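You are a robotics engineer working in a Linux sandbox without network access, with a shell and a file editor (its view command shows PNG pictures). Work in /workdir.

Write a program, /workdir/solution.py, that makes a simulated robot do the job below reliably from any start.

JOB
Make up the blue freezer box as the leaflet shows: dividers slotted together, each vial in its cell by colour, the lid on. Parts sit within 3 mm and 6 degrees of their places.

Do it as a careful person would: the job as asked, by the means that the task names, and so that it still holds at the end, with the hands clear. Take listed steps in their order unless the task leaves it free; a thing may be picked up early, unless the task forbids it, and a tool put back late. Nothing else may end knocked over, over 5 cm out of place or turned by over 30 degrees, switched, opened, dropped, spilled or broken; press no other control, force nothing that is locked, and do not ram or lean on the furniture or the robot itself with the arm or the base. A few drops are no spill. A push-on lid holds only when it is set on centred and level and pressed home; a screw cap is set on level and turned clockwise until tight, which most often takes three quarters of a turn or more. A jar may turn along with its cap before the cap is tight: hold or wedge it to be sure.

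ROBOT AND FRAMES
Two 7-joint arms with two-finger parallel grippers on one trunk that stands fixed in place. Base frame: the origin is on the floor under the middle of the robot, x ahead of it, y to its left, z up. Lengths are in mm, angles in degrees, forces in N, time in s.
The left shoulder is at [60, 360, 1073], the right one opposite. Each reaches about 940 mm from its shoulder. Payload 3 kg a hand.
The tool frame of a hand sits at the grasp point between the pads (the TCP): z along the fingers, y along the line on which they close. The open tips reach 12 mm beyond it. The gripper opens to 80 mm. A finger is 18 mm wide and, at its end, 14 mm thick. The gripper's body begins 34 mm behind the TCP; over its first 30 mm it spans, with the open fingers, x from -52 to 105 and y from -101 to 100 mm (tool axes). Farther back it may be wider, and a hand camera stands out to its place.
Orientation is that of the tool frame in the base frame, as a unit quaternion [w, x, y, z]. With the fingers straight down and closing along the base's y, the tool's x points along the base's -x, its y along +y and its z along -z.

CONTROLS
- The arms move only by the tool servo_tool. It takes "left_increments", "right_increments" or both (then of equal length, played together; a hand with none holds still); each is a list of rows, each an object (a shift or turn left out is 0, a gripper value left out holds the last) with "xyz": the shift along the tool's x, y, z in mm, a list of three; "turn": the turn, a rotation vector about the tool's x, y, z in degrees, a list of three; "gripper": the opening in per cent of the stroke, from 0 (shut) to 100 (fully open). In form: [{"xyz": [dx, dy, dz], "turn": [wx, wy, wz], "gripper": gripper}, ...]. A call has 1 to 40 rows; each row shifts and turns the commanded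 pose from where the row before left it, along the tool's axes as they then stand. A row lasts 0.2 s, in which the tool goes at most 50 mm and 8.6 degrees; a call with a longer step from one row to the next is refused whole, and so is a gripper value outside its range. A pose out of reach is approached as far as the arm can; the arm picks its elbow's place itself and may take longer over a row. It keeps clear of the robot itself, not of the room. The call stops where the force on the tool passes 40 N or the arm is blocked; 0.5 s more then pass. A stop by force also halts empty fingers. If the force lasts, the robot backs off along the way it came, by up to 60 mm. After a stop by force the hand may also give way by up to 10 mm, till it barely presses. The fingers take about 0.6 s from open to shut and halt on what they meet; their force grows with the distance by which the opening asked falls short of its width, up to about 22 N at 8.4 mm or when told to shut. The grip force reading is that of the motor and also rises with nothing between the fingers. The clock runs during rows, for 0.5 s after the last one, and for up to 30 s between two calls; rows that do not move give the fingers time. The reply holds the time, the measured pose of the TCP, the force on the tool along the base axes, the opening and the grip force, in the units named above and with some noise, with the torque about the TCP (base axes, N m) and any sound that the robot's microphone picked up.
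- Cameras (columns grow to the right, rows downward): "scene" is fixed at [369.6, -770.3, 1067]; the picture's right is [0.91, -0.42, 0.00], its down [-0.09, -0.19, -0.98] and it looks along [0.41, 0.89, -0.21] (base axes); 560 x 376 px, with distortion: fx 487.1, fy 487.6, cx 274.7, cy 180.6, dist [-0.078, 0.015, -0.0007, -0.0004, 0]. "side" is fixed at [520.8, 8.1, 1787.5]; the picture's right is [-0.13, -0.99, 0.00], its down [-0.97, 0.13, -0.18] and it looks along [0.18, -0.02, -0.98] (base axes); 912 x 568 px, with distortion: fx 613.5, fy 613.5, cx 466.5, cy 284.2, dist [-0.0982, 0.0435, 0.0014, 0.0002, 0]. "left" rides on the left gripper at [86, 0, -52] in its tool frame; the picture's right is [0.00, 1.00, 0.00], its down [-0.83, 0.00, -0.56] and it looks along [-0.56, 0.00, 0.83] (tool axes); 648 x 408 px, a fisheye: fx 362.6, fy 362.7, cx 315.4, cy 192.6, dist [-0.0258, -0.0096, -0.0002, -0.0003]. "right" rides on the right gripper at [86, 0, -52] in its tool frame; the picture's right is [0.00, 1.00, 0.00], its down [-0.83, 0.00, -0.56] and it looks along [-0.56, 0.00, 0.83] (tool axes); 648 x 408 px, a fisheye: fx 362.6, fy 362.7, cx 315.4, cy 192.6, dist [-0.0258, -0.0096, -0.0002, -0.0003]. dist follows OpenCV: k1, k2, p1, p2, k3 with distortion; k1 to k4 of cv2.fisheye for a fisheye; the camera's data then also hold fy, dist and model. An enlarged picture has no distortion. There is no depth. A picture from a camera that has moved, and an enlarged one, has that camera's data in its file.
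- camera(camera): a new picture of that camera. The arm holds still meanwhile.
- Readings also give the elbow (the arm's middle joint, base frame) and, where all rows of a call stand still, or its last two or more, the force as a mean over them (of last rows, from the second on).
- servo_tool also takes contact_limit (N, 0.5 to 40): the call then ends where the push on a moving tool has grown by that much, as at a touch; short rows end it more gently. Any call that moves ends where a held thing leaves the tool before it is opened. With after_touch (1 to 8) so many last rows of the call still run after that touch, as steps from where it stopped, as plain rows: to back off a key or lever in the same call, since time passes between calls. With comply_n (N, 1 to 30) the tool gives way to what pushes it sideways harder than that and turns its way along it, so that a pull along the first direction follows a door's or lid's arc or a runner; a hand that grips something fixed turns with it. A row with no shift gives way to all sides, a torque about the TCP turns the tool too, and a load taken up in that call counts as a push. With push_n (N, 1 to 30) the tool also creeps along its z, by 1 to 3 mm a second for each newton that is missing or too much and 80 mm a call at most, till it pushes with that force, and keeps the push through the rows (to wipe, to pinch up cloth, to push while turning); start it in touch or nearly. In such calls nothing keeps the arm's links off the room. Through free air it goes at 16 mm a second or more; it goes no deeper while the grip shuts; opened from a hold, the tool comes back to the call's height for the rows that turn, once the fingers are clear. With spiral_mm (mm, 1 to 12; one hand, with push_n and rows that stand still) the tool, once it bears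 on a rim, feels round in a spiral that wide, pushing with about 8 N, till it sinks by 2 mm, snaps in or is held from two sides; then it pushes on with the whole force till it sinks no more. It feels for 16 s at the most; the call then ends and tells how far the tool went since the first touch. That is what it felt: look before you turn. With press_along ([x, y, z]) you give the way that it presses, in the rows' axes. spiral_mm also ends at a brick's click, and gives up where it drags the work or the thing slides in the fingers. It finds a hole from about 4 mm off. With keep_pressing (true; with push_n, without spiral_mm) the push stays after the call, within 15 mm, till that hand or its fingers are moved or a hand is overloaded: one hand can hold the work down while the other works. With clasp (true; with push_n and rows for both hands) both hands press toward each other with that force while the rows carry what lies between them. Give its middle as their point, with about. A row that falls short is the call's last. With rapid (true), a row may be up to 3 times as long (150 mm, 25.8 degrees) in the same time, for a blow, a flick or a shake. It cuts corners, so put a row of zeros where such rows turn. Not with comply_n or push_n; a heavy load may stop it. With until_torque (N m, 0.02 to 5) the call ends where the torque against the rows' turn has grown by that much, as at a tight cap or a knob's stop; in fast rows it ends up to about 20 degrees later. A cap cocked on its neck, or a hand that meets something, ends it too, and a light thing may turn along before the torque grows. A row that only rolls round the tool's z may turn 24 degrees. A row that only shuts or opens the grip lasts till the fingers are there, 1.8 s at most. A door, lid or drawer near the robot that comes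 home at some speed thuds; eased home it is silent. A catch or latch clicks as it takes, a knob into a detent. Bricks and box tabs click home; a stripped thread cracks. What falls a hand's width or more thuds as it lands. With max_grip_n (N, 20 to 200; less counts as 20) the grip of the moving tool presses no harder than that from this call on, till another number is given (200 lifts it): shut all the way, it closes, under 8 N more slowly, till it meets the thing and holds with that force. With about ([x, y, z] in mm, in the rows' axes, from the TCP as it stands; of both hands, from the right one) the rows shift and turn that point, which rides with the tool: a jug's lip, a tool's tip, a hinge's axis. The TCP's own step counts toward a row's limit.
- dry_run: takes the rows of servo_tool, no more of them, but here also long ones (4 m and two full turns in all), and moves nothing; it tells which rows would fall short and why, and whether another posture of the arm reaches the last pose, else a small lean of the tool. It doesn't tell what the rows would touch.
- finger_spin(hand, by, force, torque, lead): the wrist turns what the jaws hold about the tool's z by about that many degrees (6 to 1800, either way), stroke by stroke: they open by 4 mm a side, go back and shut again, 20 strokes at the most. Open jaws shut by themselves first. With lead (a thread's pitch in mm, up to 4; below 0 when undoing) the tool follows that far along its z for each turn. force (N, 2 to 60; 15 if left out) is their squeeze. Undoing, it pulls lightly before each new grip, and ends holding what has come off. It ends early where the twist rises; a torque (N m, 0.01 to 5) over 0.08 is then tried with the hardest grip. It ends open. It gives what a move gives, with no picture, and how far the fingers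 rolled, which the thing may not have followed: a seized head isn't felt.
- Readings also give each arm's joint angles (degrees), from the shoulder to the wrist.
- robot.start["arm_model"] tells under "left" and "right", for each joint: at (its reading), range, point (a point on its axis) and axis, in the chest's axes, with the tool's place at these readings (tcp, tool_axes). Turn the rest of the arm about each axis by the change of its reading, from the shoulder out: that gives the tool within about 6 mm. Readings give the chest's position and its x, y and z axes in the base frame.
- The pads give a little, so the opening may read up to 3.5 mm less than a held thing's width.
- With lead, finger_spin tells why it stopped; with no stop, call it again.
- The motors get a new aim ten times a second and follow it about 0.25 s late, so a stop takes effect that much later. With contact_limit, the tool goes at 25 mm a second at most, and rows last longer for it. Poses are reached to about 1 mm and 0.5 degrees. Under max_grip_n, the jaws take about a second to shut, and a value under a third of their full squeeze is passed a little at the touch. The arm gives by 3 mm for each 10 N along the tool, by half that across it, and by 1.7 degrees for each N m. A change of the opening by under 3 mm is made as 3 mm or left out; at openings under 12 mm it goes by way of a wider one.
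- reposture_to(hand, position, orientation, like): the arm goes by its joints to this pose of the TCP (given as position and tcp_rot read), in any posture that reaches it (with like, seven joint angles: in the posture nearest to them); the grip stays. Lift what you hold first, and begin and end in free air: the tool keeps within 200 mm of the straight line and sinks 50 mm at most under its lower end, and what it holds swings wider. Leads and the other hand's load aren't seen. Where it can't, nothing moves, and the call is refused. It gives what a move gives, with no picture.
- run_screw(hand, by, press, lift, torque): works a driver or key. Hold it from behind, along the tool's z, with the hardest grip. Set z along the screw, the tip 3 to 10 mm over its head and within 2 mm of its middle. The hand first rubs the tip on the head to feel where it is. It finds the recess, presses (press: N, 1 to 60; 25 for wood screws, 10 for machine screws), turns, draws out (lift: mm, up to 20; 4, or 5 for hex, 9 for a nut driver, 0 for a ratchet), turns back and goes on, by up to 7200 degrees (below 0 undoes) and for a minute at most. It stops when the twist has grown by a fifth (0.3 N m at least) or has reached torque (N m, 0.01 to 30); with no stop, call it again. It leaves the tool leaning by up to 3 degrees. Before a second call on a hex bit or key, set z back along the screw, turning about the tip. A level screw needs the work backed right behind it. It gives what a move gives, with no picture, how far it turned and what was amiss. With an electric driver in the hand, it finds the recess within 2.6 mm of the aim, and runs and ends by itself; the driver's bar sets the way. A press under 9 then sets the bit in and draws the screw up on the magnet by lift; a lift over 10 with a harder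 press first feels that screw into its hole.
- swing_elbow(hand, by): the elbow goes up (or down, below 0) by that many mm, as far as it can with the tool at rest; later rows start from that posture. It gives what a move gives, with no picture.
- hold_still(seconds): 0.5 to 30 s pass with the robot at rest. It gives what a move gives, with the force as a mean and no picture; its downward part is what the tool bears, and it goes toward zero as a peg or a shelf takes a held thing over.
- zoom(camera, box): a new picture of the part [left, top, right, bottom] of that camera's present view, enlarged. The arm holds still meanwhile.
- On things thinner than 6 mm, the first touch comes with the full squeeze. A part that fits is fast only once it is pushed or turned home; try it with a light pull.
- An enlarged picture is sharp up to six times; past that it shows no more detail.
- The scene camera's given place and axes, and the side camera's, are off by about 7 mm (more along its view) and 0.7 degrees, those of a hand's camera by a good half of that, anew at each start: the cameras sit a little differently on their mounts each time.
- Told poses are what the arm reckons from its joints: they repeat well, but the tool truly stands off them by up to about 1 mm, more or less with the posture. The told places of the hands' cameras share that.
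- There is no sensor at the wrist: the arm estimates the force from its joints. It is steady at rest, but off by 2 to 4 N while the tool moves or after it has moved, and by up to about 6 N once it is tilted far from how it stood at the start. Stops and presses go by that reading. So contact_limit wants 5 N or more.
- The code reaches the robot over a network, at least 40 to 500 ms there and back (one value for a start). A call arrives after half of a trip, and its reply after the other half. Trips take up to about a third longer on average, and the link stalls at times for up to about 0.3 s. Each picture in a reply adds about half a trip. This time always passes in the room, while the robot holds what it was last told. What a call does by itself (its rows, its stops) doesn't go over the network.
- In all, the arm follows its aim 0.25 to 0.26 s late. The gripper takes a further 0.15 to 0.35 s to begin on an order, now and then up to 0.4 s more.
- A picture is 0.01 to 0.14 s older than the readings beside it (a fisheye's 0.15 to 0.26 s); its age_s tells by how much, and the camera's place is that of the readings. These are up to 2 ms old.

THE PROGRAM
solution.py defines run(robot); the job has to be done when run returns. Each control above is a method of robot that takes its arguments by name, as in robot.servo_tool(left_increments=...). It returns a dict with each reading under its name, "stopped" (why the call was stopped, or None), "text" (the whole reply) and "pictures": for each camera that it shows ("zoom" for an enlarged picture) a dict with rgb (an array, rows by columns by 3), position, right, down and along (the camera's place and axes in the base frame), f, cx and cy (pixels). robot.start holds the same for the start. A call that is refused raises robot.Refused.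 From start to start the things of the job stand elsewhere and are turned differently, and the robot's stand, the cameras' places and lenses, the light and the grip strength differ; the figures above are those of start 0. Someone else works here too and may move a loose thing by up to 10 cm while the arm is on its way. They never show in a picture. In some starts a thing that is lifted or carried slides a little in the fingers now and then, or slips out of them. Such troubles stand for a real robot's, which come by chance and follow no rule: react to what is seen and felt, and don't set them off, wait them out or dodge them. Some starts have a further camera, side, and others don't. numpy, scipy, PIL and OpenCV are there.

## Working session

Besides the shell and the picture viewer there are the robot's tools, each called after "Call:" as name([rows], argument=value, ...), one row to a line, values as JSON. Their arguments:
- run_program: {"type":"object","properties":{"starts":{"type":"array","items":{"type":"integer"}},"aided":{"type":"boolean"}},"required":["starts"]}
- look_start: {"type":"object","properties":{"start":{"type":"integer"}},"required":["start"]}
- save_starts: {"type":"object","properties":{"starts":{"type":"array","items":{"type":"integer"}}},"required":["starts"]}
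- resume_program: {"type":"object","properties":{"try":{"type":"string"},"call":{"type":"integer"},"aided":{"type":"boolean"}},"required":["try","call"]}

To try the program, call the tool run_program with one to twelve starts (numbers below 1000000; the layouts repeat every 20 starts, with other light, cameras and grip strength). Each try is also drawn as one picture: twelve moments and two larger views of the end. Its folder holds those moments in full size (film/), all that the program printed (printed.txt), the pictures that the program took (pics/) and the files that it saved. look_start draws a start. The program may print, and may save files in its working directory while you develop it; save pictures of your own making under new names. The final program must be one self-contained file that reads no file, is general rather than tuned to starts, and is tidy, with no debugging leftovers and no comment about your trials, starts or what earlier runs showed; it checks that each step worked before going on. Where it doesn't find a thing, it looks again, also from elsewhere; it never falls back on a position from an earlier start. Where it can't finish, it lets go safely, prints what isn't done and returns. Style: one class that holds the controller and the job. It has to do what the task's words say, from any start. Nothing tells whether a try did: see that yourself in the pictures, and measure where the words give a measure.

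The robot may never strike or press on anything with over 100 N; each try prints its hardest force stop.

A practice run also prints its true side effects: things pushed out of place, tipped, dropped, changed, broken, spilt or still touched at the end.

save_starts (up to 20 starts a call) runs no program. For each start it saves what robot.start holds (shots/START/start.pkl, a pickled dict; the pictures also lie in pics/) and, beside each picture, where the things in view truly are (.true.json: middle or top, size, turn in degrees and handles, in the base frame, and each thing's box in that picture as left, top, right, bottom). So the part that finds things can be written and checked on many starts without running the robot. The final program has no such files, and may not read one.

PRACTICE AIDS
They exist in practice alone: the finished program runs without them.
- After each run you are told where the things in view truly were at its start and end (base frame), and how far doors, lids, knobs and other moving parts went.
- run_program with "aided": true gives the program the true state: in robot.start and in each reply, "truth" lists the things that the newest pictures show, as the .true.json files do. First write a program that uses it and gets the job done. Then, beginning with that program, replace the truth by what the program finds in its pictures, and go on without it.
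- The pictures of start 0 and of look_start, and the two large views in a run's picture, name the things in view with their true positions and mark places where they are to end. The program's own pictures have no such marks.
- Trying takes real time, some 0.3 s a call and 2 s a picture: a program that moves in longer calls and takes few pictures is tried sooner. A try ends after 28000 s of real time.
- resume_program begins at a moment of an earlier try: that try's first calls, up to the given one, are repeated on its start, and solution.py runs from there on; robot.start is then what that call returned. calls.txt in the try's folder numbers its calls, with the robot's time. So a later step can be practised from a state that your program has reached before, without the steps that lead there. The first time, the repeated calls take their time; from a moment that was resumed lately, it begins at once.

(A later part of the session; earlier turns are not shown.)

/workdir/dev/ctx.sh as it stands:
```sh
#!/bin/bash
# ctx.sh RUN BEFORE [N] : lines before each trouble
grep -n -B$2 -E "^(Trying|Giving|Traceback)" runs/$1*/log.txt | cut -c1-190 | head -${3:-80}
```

Call:
run_program(starts=[61,62,63,64,70,77,78,79,74,95,90,98], aided=true)

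```text
start 61: the program ran to its end; ended at 585 s after 335 calls; force stops 0; side effects: cb short0 on the floor; picture: runs/018_start61/film.png
truly, at the start (base frame, mm): long divider middle [616.0, 288.0, 770.0], turned -85.0 degrees; long divider middle [654.0, 291.0, 770.0], turned -85.0 degrees; short divider middle [530.0, 325.0, 770.0], turned -85.0 degrees; short divider middle [538.0, 236.0, 770.0], turned -85.0 degrees; short divider middle [570.0, 329.0, 770.0], turned -85.0 degrees; short divider middle [578.0, 239.0, 770.0], turned -85.0 degrees; red vial middle [546.0, -88.0, 781.0], turned -95.0 degrees; yellow vial middle [543.0, -128.0, 781.0], turned -95.0 degrees; purple vial middle [539.0, -167.0, 781.0], turned -95.0 degrees; green vial middle [535.0, -207.0, 781.0], turned -95.0 degrees; purple vial middle [582.0, -111.0, 781.0], turned -95.0 degrees; red vial middle [579.0, -151.0, 781.0], turned -95.0 degrees; yellow vial middle [494.0, -188.0, 771.0], turned 150.0 degrees; box lid middle [658.0, -158.0, 783.0], turned -95.0 degrees; divider board middle [584.0, 285.0, 751.0], turned -85.0 degrees; freezer box middle [618.0, 50.0, 775.0], turned -90.0 degrees
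truly, at the end (base frame, mm): long divider middle [630.0, 49.0, 782.0], turned -90.0 degrees; long divider middle [607.0, 50.0, 782.0], turned -90.0 degrees; short divider middle [-119.0, 208.0, 1.0], turned 177.0 degrees; short divider middle [619.0, 39.0, 782.0], turned -180.0 degrees; short divider middle [619.0, 16.0, 782.0], turned 0.0 degrees; short divider middle [619.0, 61.0, 782.0], turned 0.0 degrees; red vial middle [546.0, -88.0, 781.0], turned -95.0 degrees; yellow vial middle [543.0, -128.0, 781.0], turned -95.0 degrees; purple vial middle [539.0, -167.0, 781.0], turned -95.0 degrees; green vial middle [535.0, -207.0, 781.0], turned -95.0 degrees; purple vial middle [582.0, -111.0, 781.0], turned -95.0 degrees; red vial middle [579.0, -151.0, 781.0], turned -95.0 degrees; yellow vial middle [494.0, -188.0, 771.0], turned 150.0 degrees; box lid middle [658.0, -158.0, 783.0], turned -95.0 degrees; divider board middle [584.0, 285.0, 751.0], turned -85.0 degrees; vial board middle [607.0, -154.0, 755.0], turned -95.0 degrees
Trying again: the short divider slipped from the fingers.
Giving up: no way to bring a short divider to its seat.
Not in place: short divider, red vial, purple vial, green vial, yellow vial, yellow vial, purple vial, red vial, lid.
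real 817 cpu 82 sim 585.3

start 62: the program ran to its end; ended at 810 s after 552 calls; force stops 0; side effects: none; picture: runs/018_start62/film.png
truly, at the start (base frame, mm): long divider middle [701.0, 332.0, 770.0], turned -66.0 degrees; long divider middle [736.0, 348.0, 770.0], turned -66.0 degrees; short divider middle [608.0, 340.0, 770.0], turned -66.0 degrees; short divider middle [644.0, 258.0, 770.0], turned -66.0 degrees; short divider middle [645.0, 356.0, 770.0], turned -66.0 degrees; short divider middle [681.0, 274.0, 770.0], turned -66.0 degrees; red vial middle [632.0, -70.0, 781.0], turned -90.0 degrees; yellow vial middle [632.0, -110.0, 781.0], turned -90.0 degrees; purple vial middle [632.0, -150.0, 781.0], turned -90.0 degrees; green vial middle [597.0, -259.0, 748.0], turned -3.0 degrees; purple vial middle [670.0, -90.0, 781.0], turned -90.0 degrees; red vial middle [670.0, -130.0, 781.0], turned -90.0 degrees; yellow vial middle [670.0, -170.0, 781.0], turned -90.0 degrees; box lid middle [763.0, -147.0, 783.0], turned -21.0 degrees; divider board middle [672.0, 319.0, 751.0], turned -66.0 degrees; vial board middle [698.0, -130.0, 755.0], turned -90.0 degrees
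truly, at the end (base frame, mm): long divider middle [730.0, 100.0, 782.0], turned -90.0 degrees; long divider middle [707.0, 100.0, 782.0], turned -90.0 degrees; short divider middle [718.0, 66.0, 782.0], turned 0.0 degrees; short divider middle [718.0, 89.0, 782.0], turned 0.0 degrees; short divider middle [718.0, 133.0, 782.0], turned 0.0 degrees; short divider middle [718.0, 112.0, 782.0], turned 0.0 degrees; red vial middle [740.0, 122.0, 793.0], turned -63.0 degrees; yellow vial middle [719.0, 144.0, 793.0], turned -82.0 degrees; purple vial middle [697.0, 122.0, 793.0], turned -60.0 degrees; green vial middle [718.0, 101.0, 793.0], turned 12.0 degrees; purple vial middle [741.0, 77.0, 793.0], turned -23.0 degrees; red vial middle [695.0, 78.0, 793.0], turned -101.0 degrees; yellow vial middle [718.0, 56.0, 793.0], turned -125.0 degrees; box lid middle [719.0, 101.0, 811.0], turned 90.0 degrees; divider board middle [672.0, 319.0, 751.0], turned -66.0 degrees
The freezer box is made up.
real 1185 cpu 57 sim 809.6

start 63: the program ran to its end; ended at 1459 s after 797 calls; force stops 0; side effects: cb short2 on the floor; picture: runs/018_start63/film.png
truly, at the start (base frame, mm): long divider middle [815.0, 204.0, 770.0], turned -74.0 degrees; long divider middle [852.0, 214.0, 770.0], turned -74.0 degrees; short divider middle [724.0, 224.0, 770.0], turned -74.0 degrees; short divider middle [748.0, 138.0, 770.0], turned -74.0 degrees; short divider middle [762.0, 235.0, 770.0], turned -74.0 degrees; short divider middle [787.0, 149.0, 770.0], turned -74.0 degrees; red vial middle [732.0, -220.0, 781.0], turned -90.0 degrees; yellow vial middle [732.0, -260.0, 781.0], turned -90.0 degrees; purple vial middle [732.0, -300.0, 781.0], turned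 -90.0 degrees; green vial middle [689.0, -350.0, 771.0], turned 121.0 degrees; purple vial middle [730.0, -180.0, 771.0], turned -129.0 degrees; red vial middle [770.0, -280.0, 781.0], turned -90.0 degrees; yellow vial middle [752.0, -374.0, 771.0], turned 96.0 degrees; box lid middle [850.0, -280.0, 783.0], turned -90.0 degrees; vial board middle [798.0, -280.0, 755.0], turned -90.0 degrees
truly, at the end (base frame, mm): long divider middle [829.0, -48.0, 782.0], turned -91.0 degrees; long divider middle [807.0, -48.0, 782.0], turned -90.0 degrees; short divider middle [818.0, -59.0, 782.0], turned -1.0 degrees; short divider middle [818.0, -37.0, 782.0], turned 0.0 degrees; short divider middle [692.0, 573.0, 1.0], turned -69.0 degrees; short divider middle [818.0, -82.0, 782.0], turned 0.0 degrees; red vial middle [732.0, -220.0, 781.0], turned -90.0 degrees; yellow vial middle [732.0, -260.0, 781.0], turned -90.0 degrees; purple vial middle [732.0, -300.0, 781.0], turned -90.0 degrees; green vial middle [689.0, -350.0, 771.0], turned 121.0 degrees; purple vial middle [730.0, -180.0, 771.0], turned -129.0 degrees; red vial middle [770.0, -280.0, 781.0], turned -90.0 degrees; yellow vial middle [752.0, -374.0, 771.0], turned 96.0 degrees; box lid middle [850.0, -280.0, 783.0], turned -90.0 degrees
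d from the fingers.
Trying again: the fingers did not get hold of the short divider.
Trying again: the short divider slipped from the fingers.
Trying again: the fingers did not get hold of the short divider.
Giving up: the short divider would not go in.
Not in place: short divider, red vial, purple vial, green vial, yellow vial, yellow vial, purple vial, red vial, lid.
real 2069 cpu 437 sim 1459.3

start 64: the program ran to its end; ended at 747 s after 538 calls; force stops 0; side effects: none; picture: runs/018_start64/film.png
truly, at the start (base frame, mm): long divider middle [681.0, 352.0, 770.0], turned -76.0 degrees; long divider middle [717.0, 361.0, 770.0], turned -76.0 degrees; short divider middle [590.0, 376.0, 770.0], turned -76.0 degrees; short divider middle [612.0, 289.0, 770.0], turned -76.0 degrees; short divider middle [629.0, 386.0, 770.0], turned -76.0 degrees; short divider middle [651.0, 298.0, 770.0], turned -76.0 degrees; red vial middle [607.0, -28.0, 771.0], turned 126.0 degrees; yellow vial middle [582.0, -110.0, 781.0], turned -90.0 degrees; purple vial middle [582.0, -150.0, 781.0], turned -90.0 degrees; green vial middle [517.0, -186.0, 748.0], turned 89.0 degrees; purple vial middle [620.0, -90.0, 781.0], turned -90.0 degrees; red vial middle [620.0, -130.0, 781.0], turned -90.0 degrees; yellow vial middle [620.0, -170.0, 781.0], turned -90.0 degrees; box lid middle [685.0, -114.0, 783.0], turned -90.0 degrees; vial board middle [648.0, -130.0, 755.0], turned -90.0 degrees; divider board middle [650.0, 344.0, 751.0], turned -76.0 degrees
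truly, at the end (base frame, mm): long divider middle [680.0, 101.0, 782.0], turned -90.0 degrees; long divider middle [657.0, 100.0, 782.0], turned -90.0 degrees; short divider middle [668.0, 67.0, 782.0], turned 0.0 degrees; short divider middle [669.0, 89.0, 782.0], turned 0.0 degrees; short divider middle [668.0, 134.0, 782.0], turned 0.0 degrees; short divider middle [669.0, 112.0, 782.0], turned 0.0 degrees; red vial middle [691.0, 123.0, 793.0], turned 147.0 degrees; yellow vial middle [669.0, 145.0, 793.0], turned -97.0 degrees; purple vial middle [691.0, 78.0, 793.0], turned -60.0 degrees; green vial middle [669.0, 100.0, 793.0], turned -33.0 degrees; purple vial middle [645.0, 122.0, 793.0], turned -122.0 degrees; red vial middle [645.0, 78.0, 793.0], turned -110.0 degrees; yellow vial middle [669.0, 57.0, 793.0], turned -93.0 degrees; box lid middle [669.0, 100.0, 811.0], turned -90.0 degrees; divider board middle [650.0, 344.0, 751.0], turned -76.0 degrees
The freezer box is made up.
real 1103 cpu 60 sim 746.9

start 70: the program ran to its end; ended at 985 s after 676 calls; force stops 0; side effects: none; picture: runs/018_start70/film.png
truly, at the start (base frame, mm): long divider middle [824.0, 404.0, 770.0], turned -84.0 degrees; long divider middle [861.0, 407.0, 770.0], turned -84.0 degrees; short divider middle [738.0, 441.0, 770.0], turned -84.0 degrees; short divider middle [746.0, 351.0, 770.0], turned -84.0 degrees; short divider middle [777.0, 444.0, 770.0], turned -84.0 degrees; short divider middle [786.0, 355.0, 770.0], turned -84.0 degrees; red vial middle [739.0, -6.0, 781.0], turned -79.0 degrees; yellow vial middle [747.0, -46.0, 781.0], turned -79.0 degrees; purple vial middle [755.0, -85.0, 781.0], turned -79.0 degrees;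 green vial middle [763.0, -124.0, 781.0], turned -79.0 degrees; purple vial middle [780.0, -19.0, 781.0], turned -79.0 degrees; red vial middle [788.0, -58.0, 781.0], turned -79.0 degrees; yellow vial middle [794.0, -152.0, 771.0], turned 170.0 degrees; box lid middle [867.0, -42.0, 783.0], turned -79.0 degrees; vial board middle [816.0, -53.0, 755.0], turned -79.0 degrees; divider board middle [792.0, 401.0, 751.0], turned -84.0 degrees
truly, at the end (base frame, mm): long divider middle [830.0, 151.0, 782.0], turned -90.0 degrees; long divider middle [808.0, 151.0, 782.0], turned -90.0 degrees; short divider middle [819.0, 117.0, 782.0], turned -180.0 degrees; short divider middle [819.0, 140.0, 782.0], turned 0.0 degrees; short divider middle [819.0, 185.0, 782.0], turned -180.0 degrees; short divider middle [819.0, 162.0, 782.0], turned 0.0 degrees; red vial middle [841.0, 174.0, 793.0], turned -69.0 degrees; yellow vial middle [819.0, 196.0, 793.0], turned -54.0 degrees; purple vial middle [841.0, 128.0, 793.0], turned -39.0 degrees; green vial middle [819.0, 150.0, 793.0], turned -39.0 degrees; purple vial middle [796.0, 173.0, 793.0], turned -129.0 degrees; red vial middle [796.0, 128.0, 793.0], turned -32.0 degrees; yellow vial middle [819.0, 106.0, 793.0], turned 176.0 degrees; box lid middle [819.0, 152.0, 811.0], turned -90.0 degrees
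Trying again: the red vial sticks above its seat.
The freezer box is made up.
real 1467 cpu 98 sim 984.6

start 77: the program ran to its end; ended at 760 s after 563 calls; force stops 0; side effects: none; picture: runs/018_start77/film.png
truly, at the start (base frame, mm): long divider middle [718.0, 347.0, 770.0], turned -76.0 degrees; long divider middle [755.0, 356.0, 770.0], turned -76.0 degrees; short divider middle [627.0, 370.0, 770.0], turned -76.0 degrees; short divider middle [649.0, 283.0, 770.0], turned -76.0 degrees; short divider middle [666.0, 380.0, 770.0], turned -76.0 degrees; short divider middle [688.0, 293.0, 770.0], turned -76.0 degrees; red vial middle [643.0, -26.0, 771.0], turned 166.0 degrees; yellow vial middle [632.0, -110.0, 781.0], turned -90.0 degrees; purple vial middle [632.0, -150.0, 781.0], turned -90.0 degrees; green vial middle [632.0, -190.0, 781.0], turned -90.0 degrees; purple vial middle [670.0, -90.0, 781.0], turned -90.0 degrees; red vial middle [670.0, -130.0, 781.0], turned -90.0 degrees; yellow vial middle [564.0, -179.0, 748.0], turned -101.0 degrees; box lid middle [750.0, -130.0, 783.0], turned -90.0 degrees; vial board middle [698.0, -130.0, 755.0], turned -90.0 degrees; divider board middle [687.0, 339.0, 751.0], turned -76.0 degrees
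truly, at the end (base frame, mm): long divider middle [730.0, 100.0, 782.0], turned -90.0 degrees; long divider middle [707.0, 100.0, 782.0], turned -90.0 degrees; short divider middle [719.0, 67.0, 782.0], turned 0.0 degrees; short divider middle [718.0, 89.0, 782.0], turned 0.0 degrees; short divider middle [719.0, 134.0, 782.0], turned 0.0 degrees; short divider middle [719.0, 111.0, 782.0], turned 0.0 degrees; red vial middle [741.0, 123.0, 793.0], turned -177.0 degrees; yellow vial middle [719.0, 145.0, 793.0], turned -93.0 degrees; purple vial middle [742.0, 78.0, 793.0], turned -20.0 degrees; green vial middle [719.0, 100.0, 793.0], turned -41.0 degrees; purple vial middle [697.0, 123.0, 793.0], turned -46.0 degrees; red vial middle [696.0, 78.0, 793.0], turned -111.0 degrees; yellow vial middle [718.0, 56.0, 793.0], turned 42.0 degrees; box lid middle [719.0, 101.0, 811.0], turned -90.0 degrees; divider board middle [685.0, 339.0, 751.0], turned -75.0 degrees
Trying again: the short divider slipped from the fingers.
The freezer box is made up.
real 1134 cpu 60 sim 759.6

start 78: the program ran to its end; ended at 946 s after 576 calls; force stops 0; side effects: none; picture: runs/018_start78/film.png
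truly, at the start (base frame, mm): long divider middle [832.0, 296.0, 770.0], turned -62.0 degrees; long divider middle [865.0, 313.0, 770.0], turned -62.0 degrees; short divider middle [738.0, 297.0, 770.0], turned -62.0 degrees; short divider middle [780.0, 218.0, 770.0], turned -62.0 degrees; short divider middle [774.0, 316.0, 770.0], turned -62.0 degrees; short divider middle [816.0, 236.0, 770.0], turned -62.0 degrees; red vial middle [732.0, -120.0, 781.0], turned -90.0 degrees; yellow vial middle [732.0, -160.0, 781.0], turned -90.0 degrees; purple vial middle [732.0, -200.0, 781.0], turned -90.0 degrees; green vial middle [688.0, -222.0, 771.0], turned 8.0 degrees; purple vial middle [770.0, -140.0, 781.0], turned -90.0 degrees; red vial middle [770.0, -180.0, 781.0], turned -90.0 degrees; yellow vial middle [770.0, -220.0, 781.0], turned -90.0 degrees; box lid middle [861.0, -162.0, 783.0], turned -81.0 degrees; divider board middle [803.0, 281.0, 751.0], turned -62.0 degrees; freezer box middle [818.0, 50.0, 775.0], turned -90.0 degrees
truly, at the end (base frame, mm): long divider middle [830.0, 50.0, 782.0], turned -90.0 degrees; long divider middle [807.0, 50.0, 782.0], turned -90.0 degrees; short divider middle [818.0, 39.0, 782.0], turned 0.0 degrees; short divider middle [819.0, 61.0, 782.0], turned 0.0 degrees; short divider middle [818.0, 17.0, 782.0], turned 0.0 degrees; short divider middle [818.0, 84.0, 782.0], turned 0.0 degrees; red vial middle [841.0, 72.0, 793.0], turned -63.0 degrees; yellow vial middle [820.0, 94.0, 793.0], turned -51.0 degrees; purple vial middle [795.0, 73.0, 793.0], turned -101.0 degrees; green vial middle [818.0, 50.0, 793.0], turned 49.0 degrees; purple vial middle [841.0, 28.0, 793.0], turned -120.0 degrees; red vial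 middle [797.0, 27.0, 793.0], turned -101.0 degrees; yellow vial middle [819.0, 6.0, 793.0], turned -132.0 degrees; box lid middle [819.0, 49.0, 811.0], turned -90.0 degrees
The freezer box is made up.
real 1359 cpu 60 sim 945.4

start 79: the program ran to its end; ended at 745 s after 568 calls; force stops 0; side effects: none; picture: runs/018_start79/film.png
truly, at the start (base frame, mm): long divider middle [716.0, 337.0, 770.0], turned -77.0 degrees; long divider middle [753.0, 346.0, 770.0], turned -77.0 degrees; short divider middle [626.0, 362.0, 770.0], turned -77.0 degrees; short divider middle [646.0, 275.0, 770.0], turned -77.0 degrees; short divider middle [664.0, 371.0, 770.0], turned -77.0 degrees; short divider middle [685.0, 284.0, 770.0], turned -77.0 degrees; red vial middle [637.0, -36.0, 781.0], turned -94.0 degrees; yellow vial middle [635.0, -76.0, 781.0], turned -94.0 degrees; purple vial middle [632.0, -116.0, 781.0], turned -94.0 degrees; green vial middle [666.0, -219.0, 748.0], turned -4.0 degrees; purple vial middle [674.0, -58.0, 781.0], turned -94.0 degrees; red vial middle [671.0, -98.0, 781.0], turned -94.0 degrees; yellow vial middle [608.0, -151.0, 781.0], turned 157.0 degrees; box lid middle [763.0, -78.0, 783.0], turned -111.0 degrees; vial board middle [699.0, -100.0, 755.0], turned -94.0 degrees; divider board middle [685.0, 330.0, 751.0], turned -77.0 degrees
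truly, at the end (base frame, mm): long divider middle [730.0, 100.0, 782.0], turned -90.0 degrees; long divider middle [707.0, 101.0, 782.0], turned -90.0 degrees; short divider middle [719.0, 67.0, 782.0], turned 0.0 degrees; short divider middle [719.0, 89.0, 782.0], turned 0.0 degrees; short divider middle [718.0, 134.0, 782.0], turned 0.0 degrees; short divider middle [719.0, 112.0, 782.0], turned 0.0 degrees; red vial middle [741.0, 122.0, 793.0], turned -59.0 degrees; yellow vial middle [719.0, 146.0, 793.0], turned -89.0 degrees; purple vial middle [741.0, 77.0, 793.0], turned -29.0 degrees; green vial middle [719.0, 100.0, 793.0], turned 80.0 degrees; purple vial middle [695.0, 122.0, 793.0], turned -55.0 degrees; red vial middle [697.0, 79.0, 793.0], turned -61.0 degrees; yellow vial middle [718.0, 56.0, 793.0], turned -129.0 degrees; box lid middle [719.0, 101.0, 811.0], turned -90.0 degrees; divider board middle [684.0, 330.0, 751.0], turned -77.0 degrees
Trying again: the yellow vial is not where it was.
The freezer box is made up.
real 1128 cpu 57 sim 744.7

start 74: the program ran to its end; ended at 716 s after 525 calls; force stops 0; side effects: none; picture: runs/018_start74/film.png
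truly, at the start (base frame, mm): long divider middle [701.0, 236.0, 770.0], turned -80.0 degrees; long divider middle [739.0, 242.0, 770.0], turned -80.0 degrees; short divider middle [613.0, 265.0, 770.0], turned -80.0 degrees; short divider middle [629.0, 177.0, 770.0], turned -80.0 degrees; short divider middle [652.0, 272.0, 770.0], turned -80.0 degrees; short divider middle [668.0, 184.0, 770.0], turned -80.0 degrees; red vial middle [649.0, -128.0, 771.0], turned -141.0 degrees; yellow vial middle [630.0, -208.0, 781.0], turned -92.0 degrees; purple vial middle [629.0, -248.0, 781.0], turned -92.0 degrees; green vial middle [653.0, -345.0, 748.0], turned 174.0 degrees; purple vial middle [669.0, -189.0, 781.0], turned -92.0 degrees; red vial middle [667.0, -229.0, 781.0], turned -92.0 degrees; yellow vial middle [600.0, -305.0, 781.0], turned -45.0 degrees; box lid middle [750.0, -219.0, 783.0], turned 75.0 degrees; vial board middle [695.0, -230.0, 755.0], turned -92.0 degrees; divider board middle [670.0, 230.0, 751.0], turned -80.0 degrees
truly, at the end (base frame, mm): long divider middle [730.0, 1.0, 782.0], turned -90.0 degrees; long divider middle [707.0, 0.0, 782.0], turned -90.0 degrees; short divider middle [719.0, -33.0, 782.0], turned 0.0 degrees; short divider middle [718.0, -11.0, 782.0], turned 0.0 degrees; short divider middle [718.0, 34.0, 782.0], turned 0.0 degrees; short divider middle [718.0, 11.0, 782.0], turned 0.0 degrees; red vial middle [741.0, 23.0, 793.0], turned -126.0 degrees; yellow vial middle [719.0, 45.0, 793.0], turned -77.0 degrees; purple vial middle [696.0, 22.0, 793.0], turned -99.0 degrees; green vial middle [718.0, 1.0, 793.0], turned -170.0 degrees; purple vial middle [741.0, -21.0, 793.0], turned -100.0 degrees; red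 vial middle [696.0, -24.0, 793.0], turned -7.0 degrees; yellow vial middle [719.0, -44.0, 793.0], turned -21.0 degrees; box lid middle [719.0, 1.0, 811.0], turned 90.0 degrees; divider board middle [670.0, 230.0, 751.0], turned -80.0 degrees; vial board middle [695.0, -230.0, 755.0], turned -92.0 degrees
The freezer box is made up.
real 1094 cpu 55 sim 716.1

start 95: the program ran to its end; ended at 1081 s after 617 calls; force stops 0; side effects: none; picture: runs/018_start95/film.png
truly, at the start (base frame, mm): long divider middle [680.0, 285.0, 770.0], turned -90.0 degrees; long divider middle [718.0, 285.0, 770.0], turned -90.0 degrees; short divider middle [598.0, 330.0, 770.0], turned -90.0 degrees; short divider middle [598.0, 240.0, 770.0], turned -90.0 degrees; short divider middle [638.0, 330.0, 770.0], turned -90.0 degrees; short divider middle [638.0, 240.0, 770.0], turned -90.0 degrees; red vial middle [582.0, -120.0, 781.0], turned -90.0 degrees; yellow vial middle [582.0, -160.0, 781.0], turned -90.0 degrees; purple vial middle [582.0, -200.0, 781.0], turned -90.0 degrees; green vial middle [582.0, -240.0, 781.0], turned -90.0 degrees; purple vial middle [622.0, -85.0, 771.0], turned -76.0 degrees; red vial middle [620.0, -180.0, 781.0], turned -90.0 degrees; yellow vial middle [535.0, -217.0, 771.0], turned -76.0 degrees; box lid middle [700.0, -180.0, 783.0], turned -90.0 degrees; freezer box middle [668.0, 50.0, 775.0], turned -90.0 degrees; divider board middle [648.0, 285.0, 751.0], turned -90.0 degrees
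truly, at the end (base frame, mm): long divider middle [679.0, 51.0, 782.0], turned -90.0 degrees; long divider middle [657.0, 51.0, 782.0], turned -90.0 degrees; short divider middle [668.0, 17.0, 782.0], turned 0.0 degrees; short divider middle [668.0, 39.0, 782.0], turned 0.0 degrees; short divider middle [668.0, 84.0, 782.0], turned 0.0 degrees; short divider middle [668.0, 62.0, 782.0], turned 0.0 degrees; red vial middle [646.0, 28.0, 793.0], turned -29.0 degrees; yellow vial middle [668.0, 95.0, 793.0], turned -80.0 degrees; purple vial middle [647.0, 73.0, 793.0], turned -48.0 degrees; green vial middle [670.0, 50.0, 793.0], turned -134.0 degrees; purple vial middle [691.0, 29.0, 793.0], turned -70.0 degrees; red vial middle [692.0, 73.0, 793.0], turned -77.0 degrees; yellow vial middle [668.0, 6.0, 793.0], turned -68.0 degrees; box lid middle [667.0, 51.0, 811.0], turned -90.0 degrees; divider board middle [648.0, 285.0, 751.0], turned -90.0 degrees; vial board middle [648.0, -180.0, 755.0], turned -90.0 degrees
Trying again: the short divider slipped from the fingers.
The freezer box is made up.
real 1466 cpu 65 sim 1080.5

start 90: the program ran to its end; ended at 779 s after 558 calls; force stops 0; side effects: none; picture: runs/018_start90/film.png
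truly, at the start (base frame, mm): long divider middle [824.0, 403.0, 770.0], turned -84.0 degrees; long divider middle [862.0, 407.0, 770.0], turned -84.0 degrees; short divider middle [738.0, 440.0, 770.0], turned -84.0 degrees; short divider middle [746.0, 351.0, 770.0], turned -84.0 degrees; short divider middle [778.0, 444.0, 770.0], turned -84.0 degrees; short divider middle [786.0, 354.0, 770.0], turned -84.0 degrees; red vial middle [739.0, -7.0, 781.0], turned -79.0 degrees; yellow vial middle [747.0, -46.0, 781.0], turned -79.0 degrees; purple vial middle [755.0, -85.0, 781.0], turned -79.0 degrees; green vial middle [763.0, -125.0, 781.0], turned -79.0 degrees; purple vial middle [780.0, -19.0, 781.0], turned -79.0 degrees; red vial middle [788.0, -58.0, 781.0], turned -79.0 degrees; yellow vial middle [793.0, -152.0, 771.0], turned 170.0 degrees; box lid middle [867.0, -43.0, 783.0], turned -79.0 degrees; vial board middle [816.0, -53.0, 755.0], turned -79.0 degrees; divider board middle [792.0, 400.0, 751.0], turned -84.0 degrees
truly, at the end (base frame, mm): long divider middle [830.0, 150.0, 782.0], turned -90.0 degrees; long divider middle [807.0, 150.0, 782.0], turned -90.0 degrees; short divider middle [818.0, 117.0, 782.0], turned -180.0 degrees; short divider middle [819.0, 139.0, 782.0], turned 0.0 degrees; short divider middle [818.0, 184.0, 782.0], turned -180.0 degrees; short divider middle [819.0, 161.0, 782.0], turned 0.0 degrees; red vial middle [841.0, 172.0, 793.0], turned -65.0 degrees; yellow vial middle [819.0, 195.0, 793.0], turned -54.0 degrees; purple vial middle [841.0, 128.0, 793.0], turned -35.0 degrees; green vial middle [819.0, 150.0, 793.0], turned -52.0 degrees; purple vial middle [795.0, 172.0, 793.0], turned -40.0 degrees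; red vial middle [796.0, 128.0, 793.0], turned -49.0 degrees; yellow vial middle [820.0, 105.0, 793.0], turned -173.0 degrees; box lid middle [819.0, 150.0, 811.0], turned -89.0 degrees
The freezer box is made up.
real 1180 cpu 56 sim 779.0

start 98: the program ran to its end; ended at 1035 s after 636 calls; force stops 0; side effects: none; picture: runs/018_start98/film.png
truly, at the start (base frame, mm): long divider middle [832.0, 296.0, 770.0], turned -62.0 degrees; long divider middle [865.0, 313.0, 770.0], turned -62.0 degrees; short divider middle [738.0, 297.0, 770.0], turned -62.0 degrees; short divider middle [780.0, 218.0, 770.0], turned -62.0 degrees; short divider middle [774.0, 316.0, 770.0], turned -62.0 degrees; short divider middle [816.0, 236.0, 770.0], turned -62.0 degrees; red vial middle [732.0, -120.0, 781.0], turned -90.0 degrees; yellow vial middle [732.0, -160.0, 781.0], turned -90.0 degrees; purple vial middle [732.0, -200.0, 781.0], turned -90.0 degrees; green vial middle [688.0, -222.0, 771.0], turned 8.0 degrees; purple vial middle [770.0, -140.0, 781.0], turned -90.0 degrees; red vial middle [770.0, -180.0, 781.0], turned -90.0 degrees; yellow vial middle [770.0, -220.0, 781.0], turned -90.0 degrees; box lid middle [861.0, -162.0, 783.0], turned -81.0 degrees; vial board middle [798.0, -180.0, 755.0], turned -90.0 degrees; divider board middle [803.0, 281.0, 751.0], turned -62.0 degrees
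truly, at the end (base frame, mm): long divider middle [830.0, 50.0, 782.0], turned -90.0 degrees; long divider middle [808.0, 50.0, 782.0], turned -90.0 degrees; short divider middle [819.0, 39.0, 782.0], turned 0.0 degrees; short divider middle [819.0, 61.0, 782.0], turned 0.0 degrees; short divider middle [819.0, 17.0, 782.0], turned 0.0 degrees; short divider middle [819.0, 83.0, 782.0], turned 0.0 degrees; red vial middle [841.0, 73.0, 793.0], turned -62.0 degrees; yellow vial middle [819.0, 95.0, 793.0], turned -57.0 degrees; purple vial middle [797.0, 72.0, 793.0], turned -103.0 degrees; green vial middle [818.0, 50.0, 793.0], turned 52.0 degrees; purple vial middle [841.0, 28.0, 793.0], turned -129.0 degrees; red vial middle [796.0, 28.0, 793.0], turned -106.0 degrees; yellow vial middle [819.0, 6.0, 793.0], turned -7.0 degrees; box lid middle [819.0, 50.0, 811.0], turned -90.0 degrees
Trying again: the short divider sticks above its seat.
The freezer box is made up.
real 1496 cpu 67 sim 1034.8
```

```bash
cd /workdir; dev/ctx.sh 018_start61 4 20; grep -E "UNKNOWN" runs/018_start6[13]/log.txt | cut -c1-140; grep -n -E "thud" runs/018_start6[13]/log.txt | cut -c1-200;  grep -n -E "^(Trying|Giving)" runs/018_start63/log.txt
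```

```text
268-   [246] t=393.2 servo left [428.7, 414.8, 1071.2] w 1.4 F [-1.1, -0.9, 0.3]  
269-   [247] t=394.8 repos right [537.1, -127.0, 959.1] w 79.7 F [-0.4, 0.3, -1.9]  
270-   [248] t=403.6 servo left [505.4, 250.3, 987.5] w 1.4 F [1.2, 0.0, -0.5] {'contact_limit': 12} 
271-   [249] t=405.7 servo left [518.9, 221.0, 971.5] w 0.0 F [0.3, 0.2, 0.4] {'contact_limit': 12} stopped in row 8 (left hand): the held thing left the tool; the commanded pose is now the 
272:Trying again: the short divider slipped from the fingers.
--
450-   [334] fit find_stray_divider  short divider n=4 q=0.61 at [602.02  12.26 778.17] yaw -51.3 lean 59.5 d [ 3.25 -3.35 -2.74] [-4.89 -1.14  2.77]
451-   [334] fit find_stray_divider  short divider n=4 q=0.49 at [620.92  94.97 813.45] yaw 34.2 lean 140.8 d [3.04 1.08 0.12] [ 6.76 -3.03 -2.53]
452-   [334] fit find_stray_divider  short divider n=4 q=0.45 at [590.8   90.95 787.56] yaw 26.5 lean 39.9 d [-1.13  2.9   2.08] [10.41  3.7  -3.55]
453-   [334] fit find_stray_divider  short divider n=4 q=0.59 at [603.28  44.85 774.82] yaw 16.0 lean 47.0 d [ 3.95 -0.48  0.74] [-4.3  -1.31 -1.81]
454:Giving up: no way to bring a short divider to its seat.
runs/018_start63/log.txt:   [263] UNKNOWN short divider at (825.0, 376.0, 741.0) tilt 90 off 233
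runs/018_start63/log.txt:   [326] UNKNOWN short divider at (825.0, 376.0, 741.0) tilt 90 off 418
runs/018_start63/log.txt:   [539] UNKNOWN long divider at (829.0, -51.0, 782.0) tilt 0 off 4
runs/018_start63/log.txt:   [600] UNKNOWN long divider at (829.0, -48.0, 782.0) tilt 0 off 4
runs/018_start63/log.txt:   [735] UNKNOWN short divider at (692.0, 573.0, 1.0) tilt 90 off 998
runs/018_start61/log.txt:271:   [249] t=405.7 servo left [518.9, 221.0, 971.5] w 0.0 F [0.3, 0.2, 0.4] {'contact_limit': 12} stopped in row 8 (left hand): the held thing left the tool; the commanded p
runs/018_start63/log.txt:590:   [400] t=678.4 servo left [697.9, 114.7, 960.0] w 35.2 F [1.8, 0.8, -1.0]  stopped in row 22 (left hand): the held thing left the tool; the commanded pose is now the mea
270:Trying again: the short divider slipped from the fingers.
535:Trying again: the fingers did not get hold of the short divider.
591:Trying again: the short divider slipped from the fingers.
830:Trying again: the fingers did not get hold of the short divider.
998:Trying again: the short divider slipped from the fingers.
1223:Trying again: the fingers did not get hold of the short divider.
1614:Giving up: the short divider would not go in.
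```

```bash
cd /workdir && sed -n 252,272p runs/018_start61/log.txt | cut -c1-180; echo; grep -v "fit find_stray" runs/018_start61/log.txt | sed -n '273,300p' | cut -c1-150 | grep -v " vial n=4" | head -24
```

```text
   [232] fit follow_box  box n=2 q=0.78 at [618.01  49.32 763.61] yaw -89.9 lean 0.0 d [ 0.08 -0.22  0.06] [-0.02 -0.    0.04]
   [232] fit look_at_box  box n=1 q=0.86 at [617.94  49.3  763.56] yaw -90.0 lean 0.0 d [ 0.02 -0.06 -0.06] [-0.02  0.01 -0.03]
   [232] fit look_at_box  box n=1 q=0.86 at [618.74  49.81 763.15] yaw -90.0 lean 0.1 d [-0.48  0.75 -0.46] [-0.05  0.02 -0.03]
   [232] fit set_in  short divider n=2 q=0.96 at [617.87  60.44 763.53] yaw 0.2 lean 0.3 d [-0.16  0.04 -0.08] [-0.32 -0.06  0.1 ]
   [233] t=363.8 servo left [618.7, 60.4, 930.2] w 12.8 F [-0.1, -0.6, -1.6]  
   [234] t=365.0 servo left [618.9, 60.4, 930.3] w 12.8 F [-0.5, -1.0, -0.8]  
   [235] t=368.5 repos left [529.1, 325.4, 930.7] w 12.8 F [1.0, -0.3, -0.4]  
   [236] t=370.1 servo left [529.0, 325.5, 859.8] w 12.8 F [-0.4, 0.4, -0.7]  
   [238] fit pick  short divider n=1 q=0.77 at [530.16 325.46 750.5 ] yaw -84.8 lean 0.0 d [-0.6   0.97  0.01] [0.08 0.01 0.07]
   [239] t=373.3 servo left [529.4, 325.6, 810.3] w 12.8 F [-0.9, -1.0, 0.2]  
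   [240] t=375.9 servo left [529.3, 325.7, 790.9] w 12.8 F [-0.1, 0.1, 0.9] {'contact_limit': 10} 
   [241] t=377.5 servo left [529.4, 325.7, 791.0] w 1.6 F [0.3, 0.3, 1.1]  
   [242] t=379.3 servo left [529.2, 325.8, 820.4] w 1.6 F [-1.5, -0.8, -0.6]  
   [243] t=381.0 servo left [529.0, 325.8, 881.0] w 1.6 F [-0.8, 0.4, -1.3]  
   [244] t=385.4 servo left [617.8, 16.2, 881.9] w 1.6 F [-0.9, 0.3, -0.4]  
   [245] t=386.4 servo left [617.0, 15.9, 868.0] w 1.6 F [-0.3, 0.0, -0.1]  
   [246] t=393.2 servo left [428.7, 414.8, 1071.2] w 1.4 F [-1.1, -0.9, 0.3]  
   [247] t=394.8 repos right [537.1, -127.0, 959.1] w 79.7 F [-0.4, 0.3, -1.9]  
   [248] t=403.6 servo left [505.4, 250.3, 987.5] w 1.4 F [1.2, 0.0, -0.5] {'contact_limit': 12} 
   [249] t=405.7 servo left [518.9, 221.0, 971.5] w 0.0 F [0.3, 0.2, 0.4] {'contact_limit': 12} stopped in row 8 (left hand): the held thing left the tool; the commanded pose is no
Trying again: the short divider slipped from the fingers.

   [251] t=409.2 servo left [519.0, 220.9, 971.5] w 79.7 F [0.2, 0.2, 0.9]  
   [252] t=412.5 repos left [473.7, 341.1, 971.0] w 79.7 F [-1.2, 0.4, -0.3]  
   [255] t=416.1 repos left [517.4, 241.3, 1007.2] w 79.7 F [-0.5, 0.9, -0.6]  
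   [258] t=420.1 repos left [447.6, 242.6, 995.6] w 79.7 F [-0.4, -0.7, 0.4]  
   [261] t=425.1 repos left [441.6, 117.9, 970.9] w 79.7 F [-0.7, 0.3, -0.5]  
   [263] fit find_box  box n=4 q=0.78 at [619.22  47.83 761.75] yaw -89.8 lean 0.2 d [ 2.75  0.4  20.4 ] [-0.16 -0.17  0.18]
   [263] fit follow_box  box n=4 q=0.73 at [618.48  48.92 763.45] yaw -89.8 lean 0.0 d [ 0.4   0.47 -0.17] [-0.   -0.    0.17]
   [263] fit follow_box  box n=4 q=0.74 at [618.36  48.69 763.41] yaw -89.8 lean 0.2 d [-0.86 -0.85 -0.2 ] [-0.   -0.    0.01]
   [263] fit take_stock  divider board n=4 q=0.80 at [583.49 285.69 740.3 ] yaw -84.9 lean 0.0 d [-0.69  0.5  -0.13] [ 0.02  0.   -0.  ]
   [263] fit take_stock  short divider n=4 q=0.85 at [569.84 329.18 749.86] yaw -84.8 lean 0.5 d [-0.06  1.02 -0.6 ] [0.32 0.14 0.14]
   [263] fit find_held_dividers  long divider n=4 q=0.35 at [618.32 289.86 750.4 ] yaw -85.4 lean 0.5 d [-1.04  3.35  0.1 ] [-0.55  0.04 -0.5 ]
   [263] fit find_held_dividers  long divider n=4 q=0.15 at [654.27 292.42 750.33] yaw -84.8 lean 0.4 d [-0.42  1.31  0.03] [-0.39  0.    0.06]
   [263] fit find_held_dividers  short divider n=4 q=0.38 at [536.31 236.93 750.28] yaw -84.7 lean 0.9 d [-0.62 -1.8  -0.01] [ 0.91 -0.    0.23]
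   [263] fit find_held_dividers  short divider n=4 q=0.39 at [527.94 325.42 750.24] yaw -84.9 lean 0.5 d [ 0.49 -2.03 -0.04] [ 0.46 -0.01  0.02]
   [263] fit find_held_dividers  short divider n=4 q=0.35 at [576.6  240.51 750.3 ] yaw -84.8 lean 0.2 d [-0.6  -0.98  0.01] [0.2  0.01 0.15]
   [264] t=439.6 servo left [441.7, 118.1, 970.8] w 12.1 F [-0.6, 0.6, -0.8]  
   [265] t=444.7 repos left [569.5, 329.2, 930.7] w 12.1 F [0.5, -0.6, -0.1]  
   [266] t=446.4 servo left [568.9, 329.2, 860.4] w 12.1 F [-0.1, -0.4, 0.1]  
   [268] fit pick  short divider n=1 q=0.75 at [569.8  329.44 749.87] yaw -85.0 lean 0.4 d [-0.26 -0.03  0.01] [ 0.03  0.01 -0.23]
   [269] t=449.6 servo left [569.8, 329.6, 809.2] w 12.1 F [0.1, 0.3, 0.9]  
   [270] t=451.9 servo left [569.0, 329.8, 789.3] w 12.1 F [0.5, -1.2, -0.6] {'contact_limit': 10} 
   [271] t=453.5 servo left [569.0, 329.8, 789.4] w 2.0 F [0.7, -1.0, -0.5]  
   [272] t=455.3 servo left [569.8, 329.9, 819.0] w 2.0 F [-0.4, -1.0, -1.6]  
   [273] t=457.0 servo left [569.7, 329.5, 880.2] w 2.0 F [-1.1, -0.7, -0.4]  
```

```bash
cd /workdir && grep -v -E "fit (find_stray|take_stock|find_held|follow_box|look_at_box|find_box)" runs/018_start63/log.txt | awk '/slipped/{n++} n>=1' | grep -v "repos" | cut -c1-150 | grep -n -B7 -E "^Trying" | sed -n 1,60p
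```

```text
1:Trying again: the short divider slipped from the fingers.
--
34-   [366] t=595.5 servo left [691.0, 232.4, 860.0] w 74.8 F [-0.6, 0.1, 0.1]  
35-   [368] fit pick  short divider n=1 q=0.74 at [718.1  240.36 744.38] yaw 104.3 lean 81.3 d [0.33 0.04 1.27] [ 0.02  0.24 -0.04]
36-   [369] t=598.0 servo left [691.1, 233.2, 781.4] w 74.8 F [1.5, 0.9, -0.1]  
37-   [370] t=600.6 servo left [690.8, 232.7, 763.4] w 74.8 F [0.4, 0.6, 1.2] {'contact_limit': 6} stopped in row 10 (left hand): the force on the tool c
38-   [371] t=601.9 servo left [690.7, 233.1, 763.6] w 60.0 F [0.0, 1.8, 1.8]  
39-   [372] t=603.3 servo left [690.7, 233.1, 763.5] w 74.0 F [0.4, 0.4, 0.9]  
40-   [373] t=605.0 servo left [691.0, 234.2, 813.0] w 74.0 F [-0.1, 0.4, -1.0]  
41:Trying again: the fingers did not get hold of the short divider.
--
47-   [393] t=659.6 servo left [813.6, 353.8, 775.2] w 50.0 F [-0.2, 0.1, -0.1]  
48-   [394] t=662.5 servo left [814.4, 353.6, 754.1] w 50.0 F [0.6, 0.6, -0.2] {'contact_limit': 6} stopped in row 10 (left hand): the force on the tool 
49-   [395] t=663.9 servo left [814.4, 353.6, 754.1] w 39.2 F [0.7, 0.8, -0.4]  
50-   [396] t=665.6 servo left [814.0, 354.0, 783.5] w 39.2 F [0.2, -0.1, -0.7]  
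51-   [398] t=671.9 servo right [430.2, -413.1, 1070.9] w 12.0 F [1.5, 1.3, -0.5]  
52-   [399] t=673.5 servo left [813.9, 353.7, 879.2] w 39.2 F [-0.4, 0.3, 0.6]  
53-   [400] t=678.4 servo left [697.9, 114.7, 960.0] w 35.2 F [1.8, 0.8, -1.0]  stopped in row 22 (left hand): the held thing left the tool; the commande
54:Trying again: the short divider slipped from the fingers.
--
56-   [415] t=706.7 servo right [430.2, -413.1, 1070.9] w 80.0 F [1.6, 0.1, -0.2]  
57-   [479] t=851.4 servo left [611.8, 63.7, 970.7] w 74.0 F [0.0, -0.3, 0.1]  
58-   [481] t=854.5 servo left [690.3, 230.3, 859.8] w 74.0 F [0.8, 0.0, 0.7]  
59-   [483] fit pick  short divider n=1 q=0.59 at [718.85 239.64 747.36] yaw 106.1 lean 87.2 d [-0.28 -0.02  1.06] [ 0.01  0.05 -0.04]
60-   [484] t=857.0 servo left [690.0, 230.6, 780.0] w 74.0 F [-0.8, -1.3, 1.5]  
61-   [485] t=859.6 servo left [689.9, 231.3, 763.7] w 74.0 F [0.0, -1.0, 0.3] {'contact_limit': 6} stopped in row 10 (left hand): the force on the tool 
62-   [486] t=861.4 servo left [690.0, 231.7, 813.9] w 74.0 F [0.9, -0.2, 0.3]  
63:Trying again: the fingers did not get hold of the short divider.
--
67-   [540] t=973.0 servo right [575.0, 6.9, 971.1] w 74.0 F [2.2, 0.2, 1.4]  
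68-   [542] t=976.4 servo right [816.6, -49.8, 862.5] w 74.0 F [2.2, -0.6, 0.2]  
69-   [544] fit pick  short divider n=1 q=0.64 at [846.76 -51.04 799.85] yaw 88.6 lean 86.6 d [ 0.88  0.18 -0.12] [ 0.25 -0.52  0.24]
70-   [545] t=978.6 servo right [817.7, -48.4, 834.1] w 74.0 F [2.2, 0.1, 0.0]  
71-   [546] t=981.1 servo right [817.7, -48.9, 811.9] w 74.0 F [2.3, 0.4, 3.0] {'contact_limit': 6} 
72-   [547] t=982.5 servo right [818.3, -50.9, 811.8] w 60.8 F [2.8, -1.8, 3.6]  
73-   [548] t=984.1 servo right [817.9, -48.3, 839.9] w 60.0 F [2.3, -1.3, -0.9]  
74:Trying again: the short divider slipped from the fingers.
--
79-   [627] t=1154.3 servo left [691.0, 230.7, 860.2] w 74.0 F [0.3, -0.5, 1.2]  
80-   [629] fit pick  short divider n=1 q=0.57 at [718.37 238.64 745.34] yaw 104.1 lean 83.3 d [0.8  0.04 1.39] [-0.02  0.51 -0.09]
81-   [630] t=1156.8 servo left [690.7, 232.6, 780.4] w 74.0 F [-0.5, 0.7, 1.0]  
82-   [631] t=1159.5 servo left [690.0, 231.2, 762.1] w 74.0 F [0.5, -0.5, 0.6] {'contact_limit': 6} stopped in row 10 (left hand): the force on the tool
83-   [632] t=1160.7 servo left [689.9, 232.0, 762.7] w 60.4 F [-2.4, 1.8, 2.6]  
84-   [633] t=1162.5 servo left [689.7, 232.1, 762.7] w 74.0 F [-0.2, -0.2, -0.1]  
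85-   [634] t=1164.2 servo left [689.4, 235.0, 811.9] w 74.0 F [0.2, -1.5, 0.2]  
86:Trying again: the fingers did not get hold of the short divider.
```

```bash
cd /workdir && for r in 018_start63 018_start77 018_start95; do grep -m1 -B3 "slipped from" runs/$r/log.txt | cut -c1-100; grep -A400 -m1 "slipped from" runs/$r/log.txt | grep -E "fit pick" | head -4 | cut -c1-110; done; ls runs/018_start63/*.pkl | xargs -n1 basename | tr '\n' ' '; grep -E "^   \[(6[4-9].|7[0-3].)\] t=" runs/018_start63/log.txt | grep -v repos | cut -c1-120 | tail -32
```

```text
   [247] t=380.0 repos right [429.6, -412.7, 1070.9] w 79.6 F [2.1, 2.0, 0.4]  
   [248] t=381.1 servo left [756.0, 257.5, 928.5] w 1.6 F [1.7, 1.4, -0.3]  
   [249] t=382.3 servo left [762.7, 240.0, 915.7] w 0.0 F [0.9, 2.6, 0.2]  stopped in row 3 (left ha
Trying again: the short divider slipped from the fingers.
   [268] fit pick  short divider n=1 q=0.80 at [787.84 148.29 750.14] yaw -74.5 lean 0.4 d [-0.21  0.52 -0.01]
   [368] fit pick  short divider n=1 q=0.74 at [718.1  240.36 744.38] yaw 104.3 lean 81.3 d [0.33 0.04 1.27] [
   [392] fit pick  short divider n=1 q=0.83 at [841.98 366.94 743.64] yaw 66.4 lean 90.7 d [-2.64  0.08  0.51]
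   [213] t=288.7 servo left [626.9, 369.4, 820.2] w 1.6 F [-2.1, -0.6, -2.1]  
   [214] t=291.6 repos right [430.4, -413.4, 1071.1] w 79.9 F [-0.8, 0.1, -0.1]  
   [215] t=293.1 servo left [626.6, 369.8, 880.5] w 0.0 F [-0.3, -1.7, -0.3]  stopped in row 4 (left
Trying again: the short divider slipped from the fingers.
   [235] fit pick  short divider n=1 q=0.69 at [623.56 370.4  750.19] yaw -75.8 lean 1.0 d [-0.32 -0.07 -0.02]
   [269] fit pick  short divider n=1 q=0.92 at [663.97 378.27 749.94] yaw -75.5 lean 0.1 d [-0.16 -2.37 -0.01]
   [304] fit pick red vial n=1 q=0.71 at [643.42 -27.48 739.61] yaw -32.1 lean 0.2 d [ 1.53 -0.66  0.16] [-0.4
   [336] fit pick purple vial n=1 q=0.74 at [ 632.19 -152.09  750.07] yaw -100.2 lean 1.0 d [-0.16  0.37 -0.02
   [195] t=355.7 servo left [638.2, 239.3, 820.5] w 1.8 F [0.7, -0.8, -0.4]  
   [196] t=357.5 servo left [637.5, 239.9, 880.3] w 2.1 F [1.6, 1.0, -0.1]  
   [197] t=358.5 servo left [639.4, 237.3, 880.5] w 0.0 F [0.7, 0.9, 0.0]  stopped in row 1 (left ha
Trying again: the short divider slipped from the fingers.
   [217] fit pick  short divider n=1 q=0.96 at [637.16 238.86 749.98] yaw -90.0 lean 0.0 d [-0.31  0.72  0.  ]
   [251] fit pick  short divider n=1 q=0.85 at [597.07 330.99 750.41] yaw -89.9 lean 0.3 d [-0.48  1.08  0.01]
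   [307] fit pick  short divider n=1 q=0.96 at [636.91 330.74 750.17] yaw -90.0 lean 0.1 d [-0.19  0.73  0.01]
   [340] fit pick red vial n=1 q=0.70 at [ 620.71 -180.06  749.56] yaw 16.7 lean 0.9 d [ 1.1  -0.24 -0.01] [-0
end.pkl record.pkl stock263.pkl stock312.pkl stock326.pkl stock339.pkl stock351.pkl stock363.pkl stock387.pkl stock414.pkl stock428.pkl stock441.pkl stock454.pkl stock466.pkl stock478.pkl stock500.pkl stock513.pkl stock526.pkl stock539.pkl stock562.pkl stock574.pkl stock587.pkl stock600.pkl stock612.pkl stock624.pkl stock648.pkl stock661.pkl stock674.pkl stock687.pkl stock699.pkl stock711.pkl stock723.pkl stock735.pkl stock747.pkl stock759.pkl stock771.pkl stock783.pkl stock795.pkl 
```

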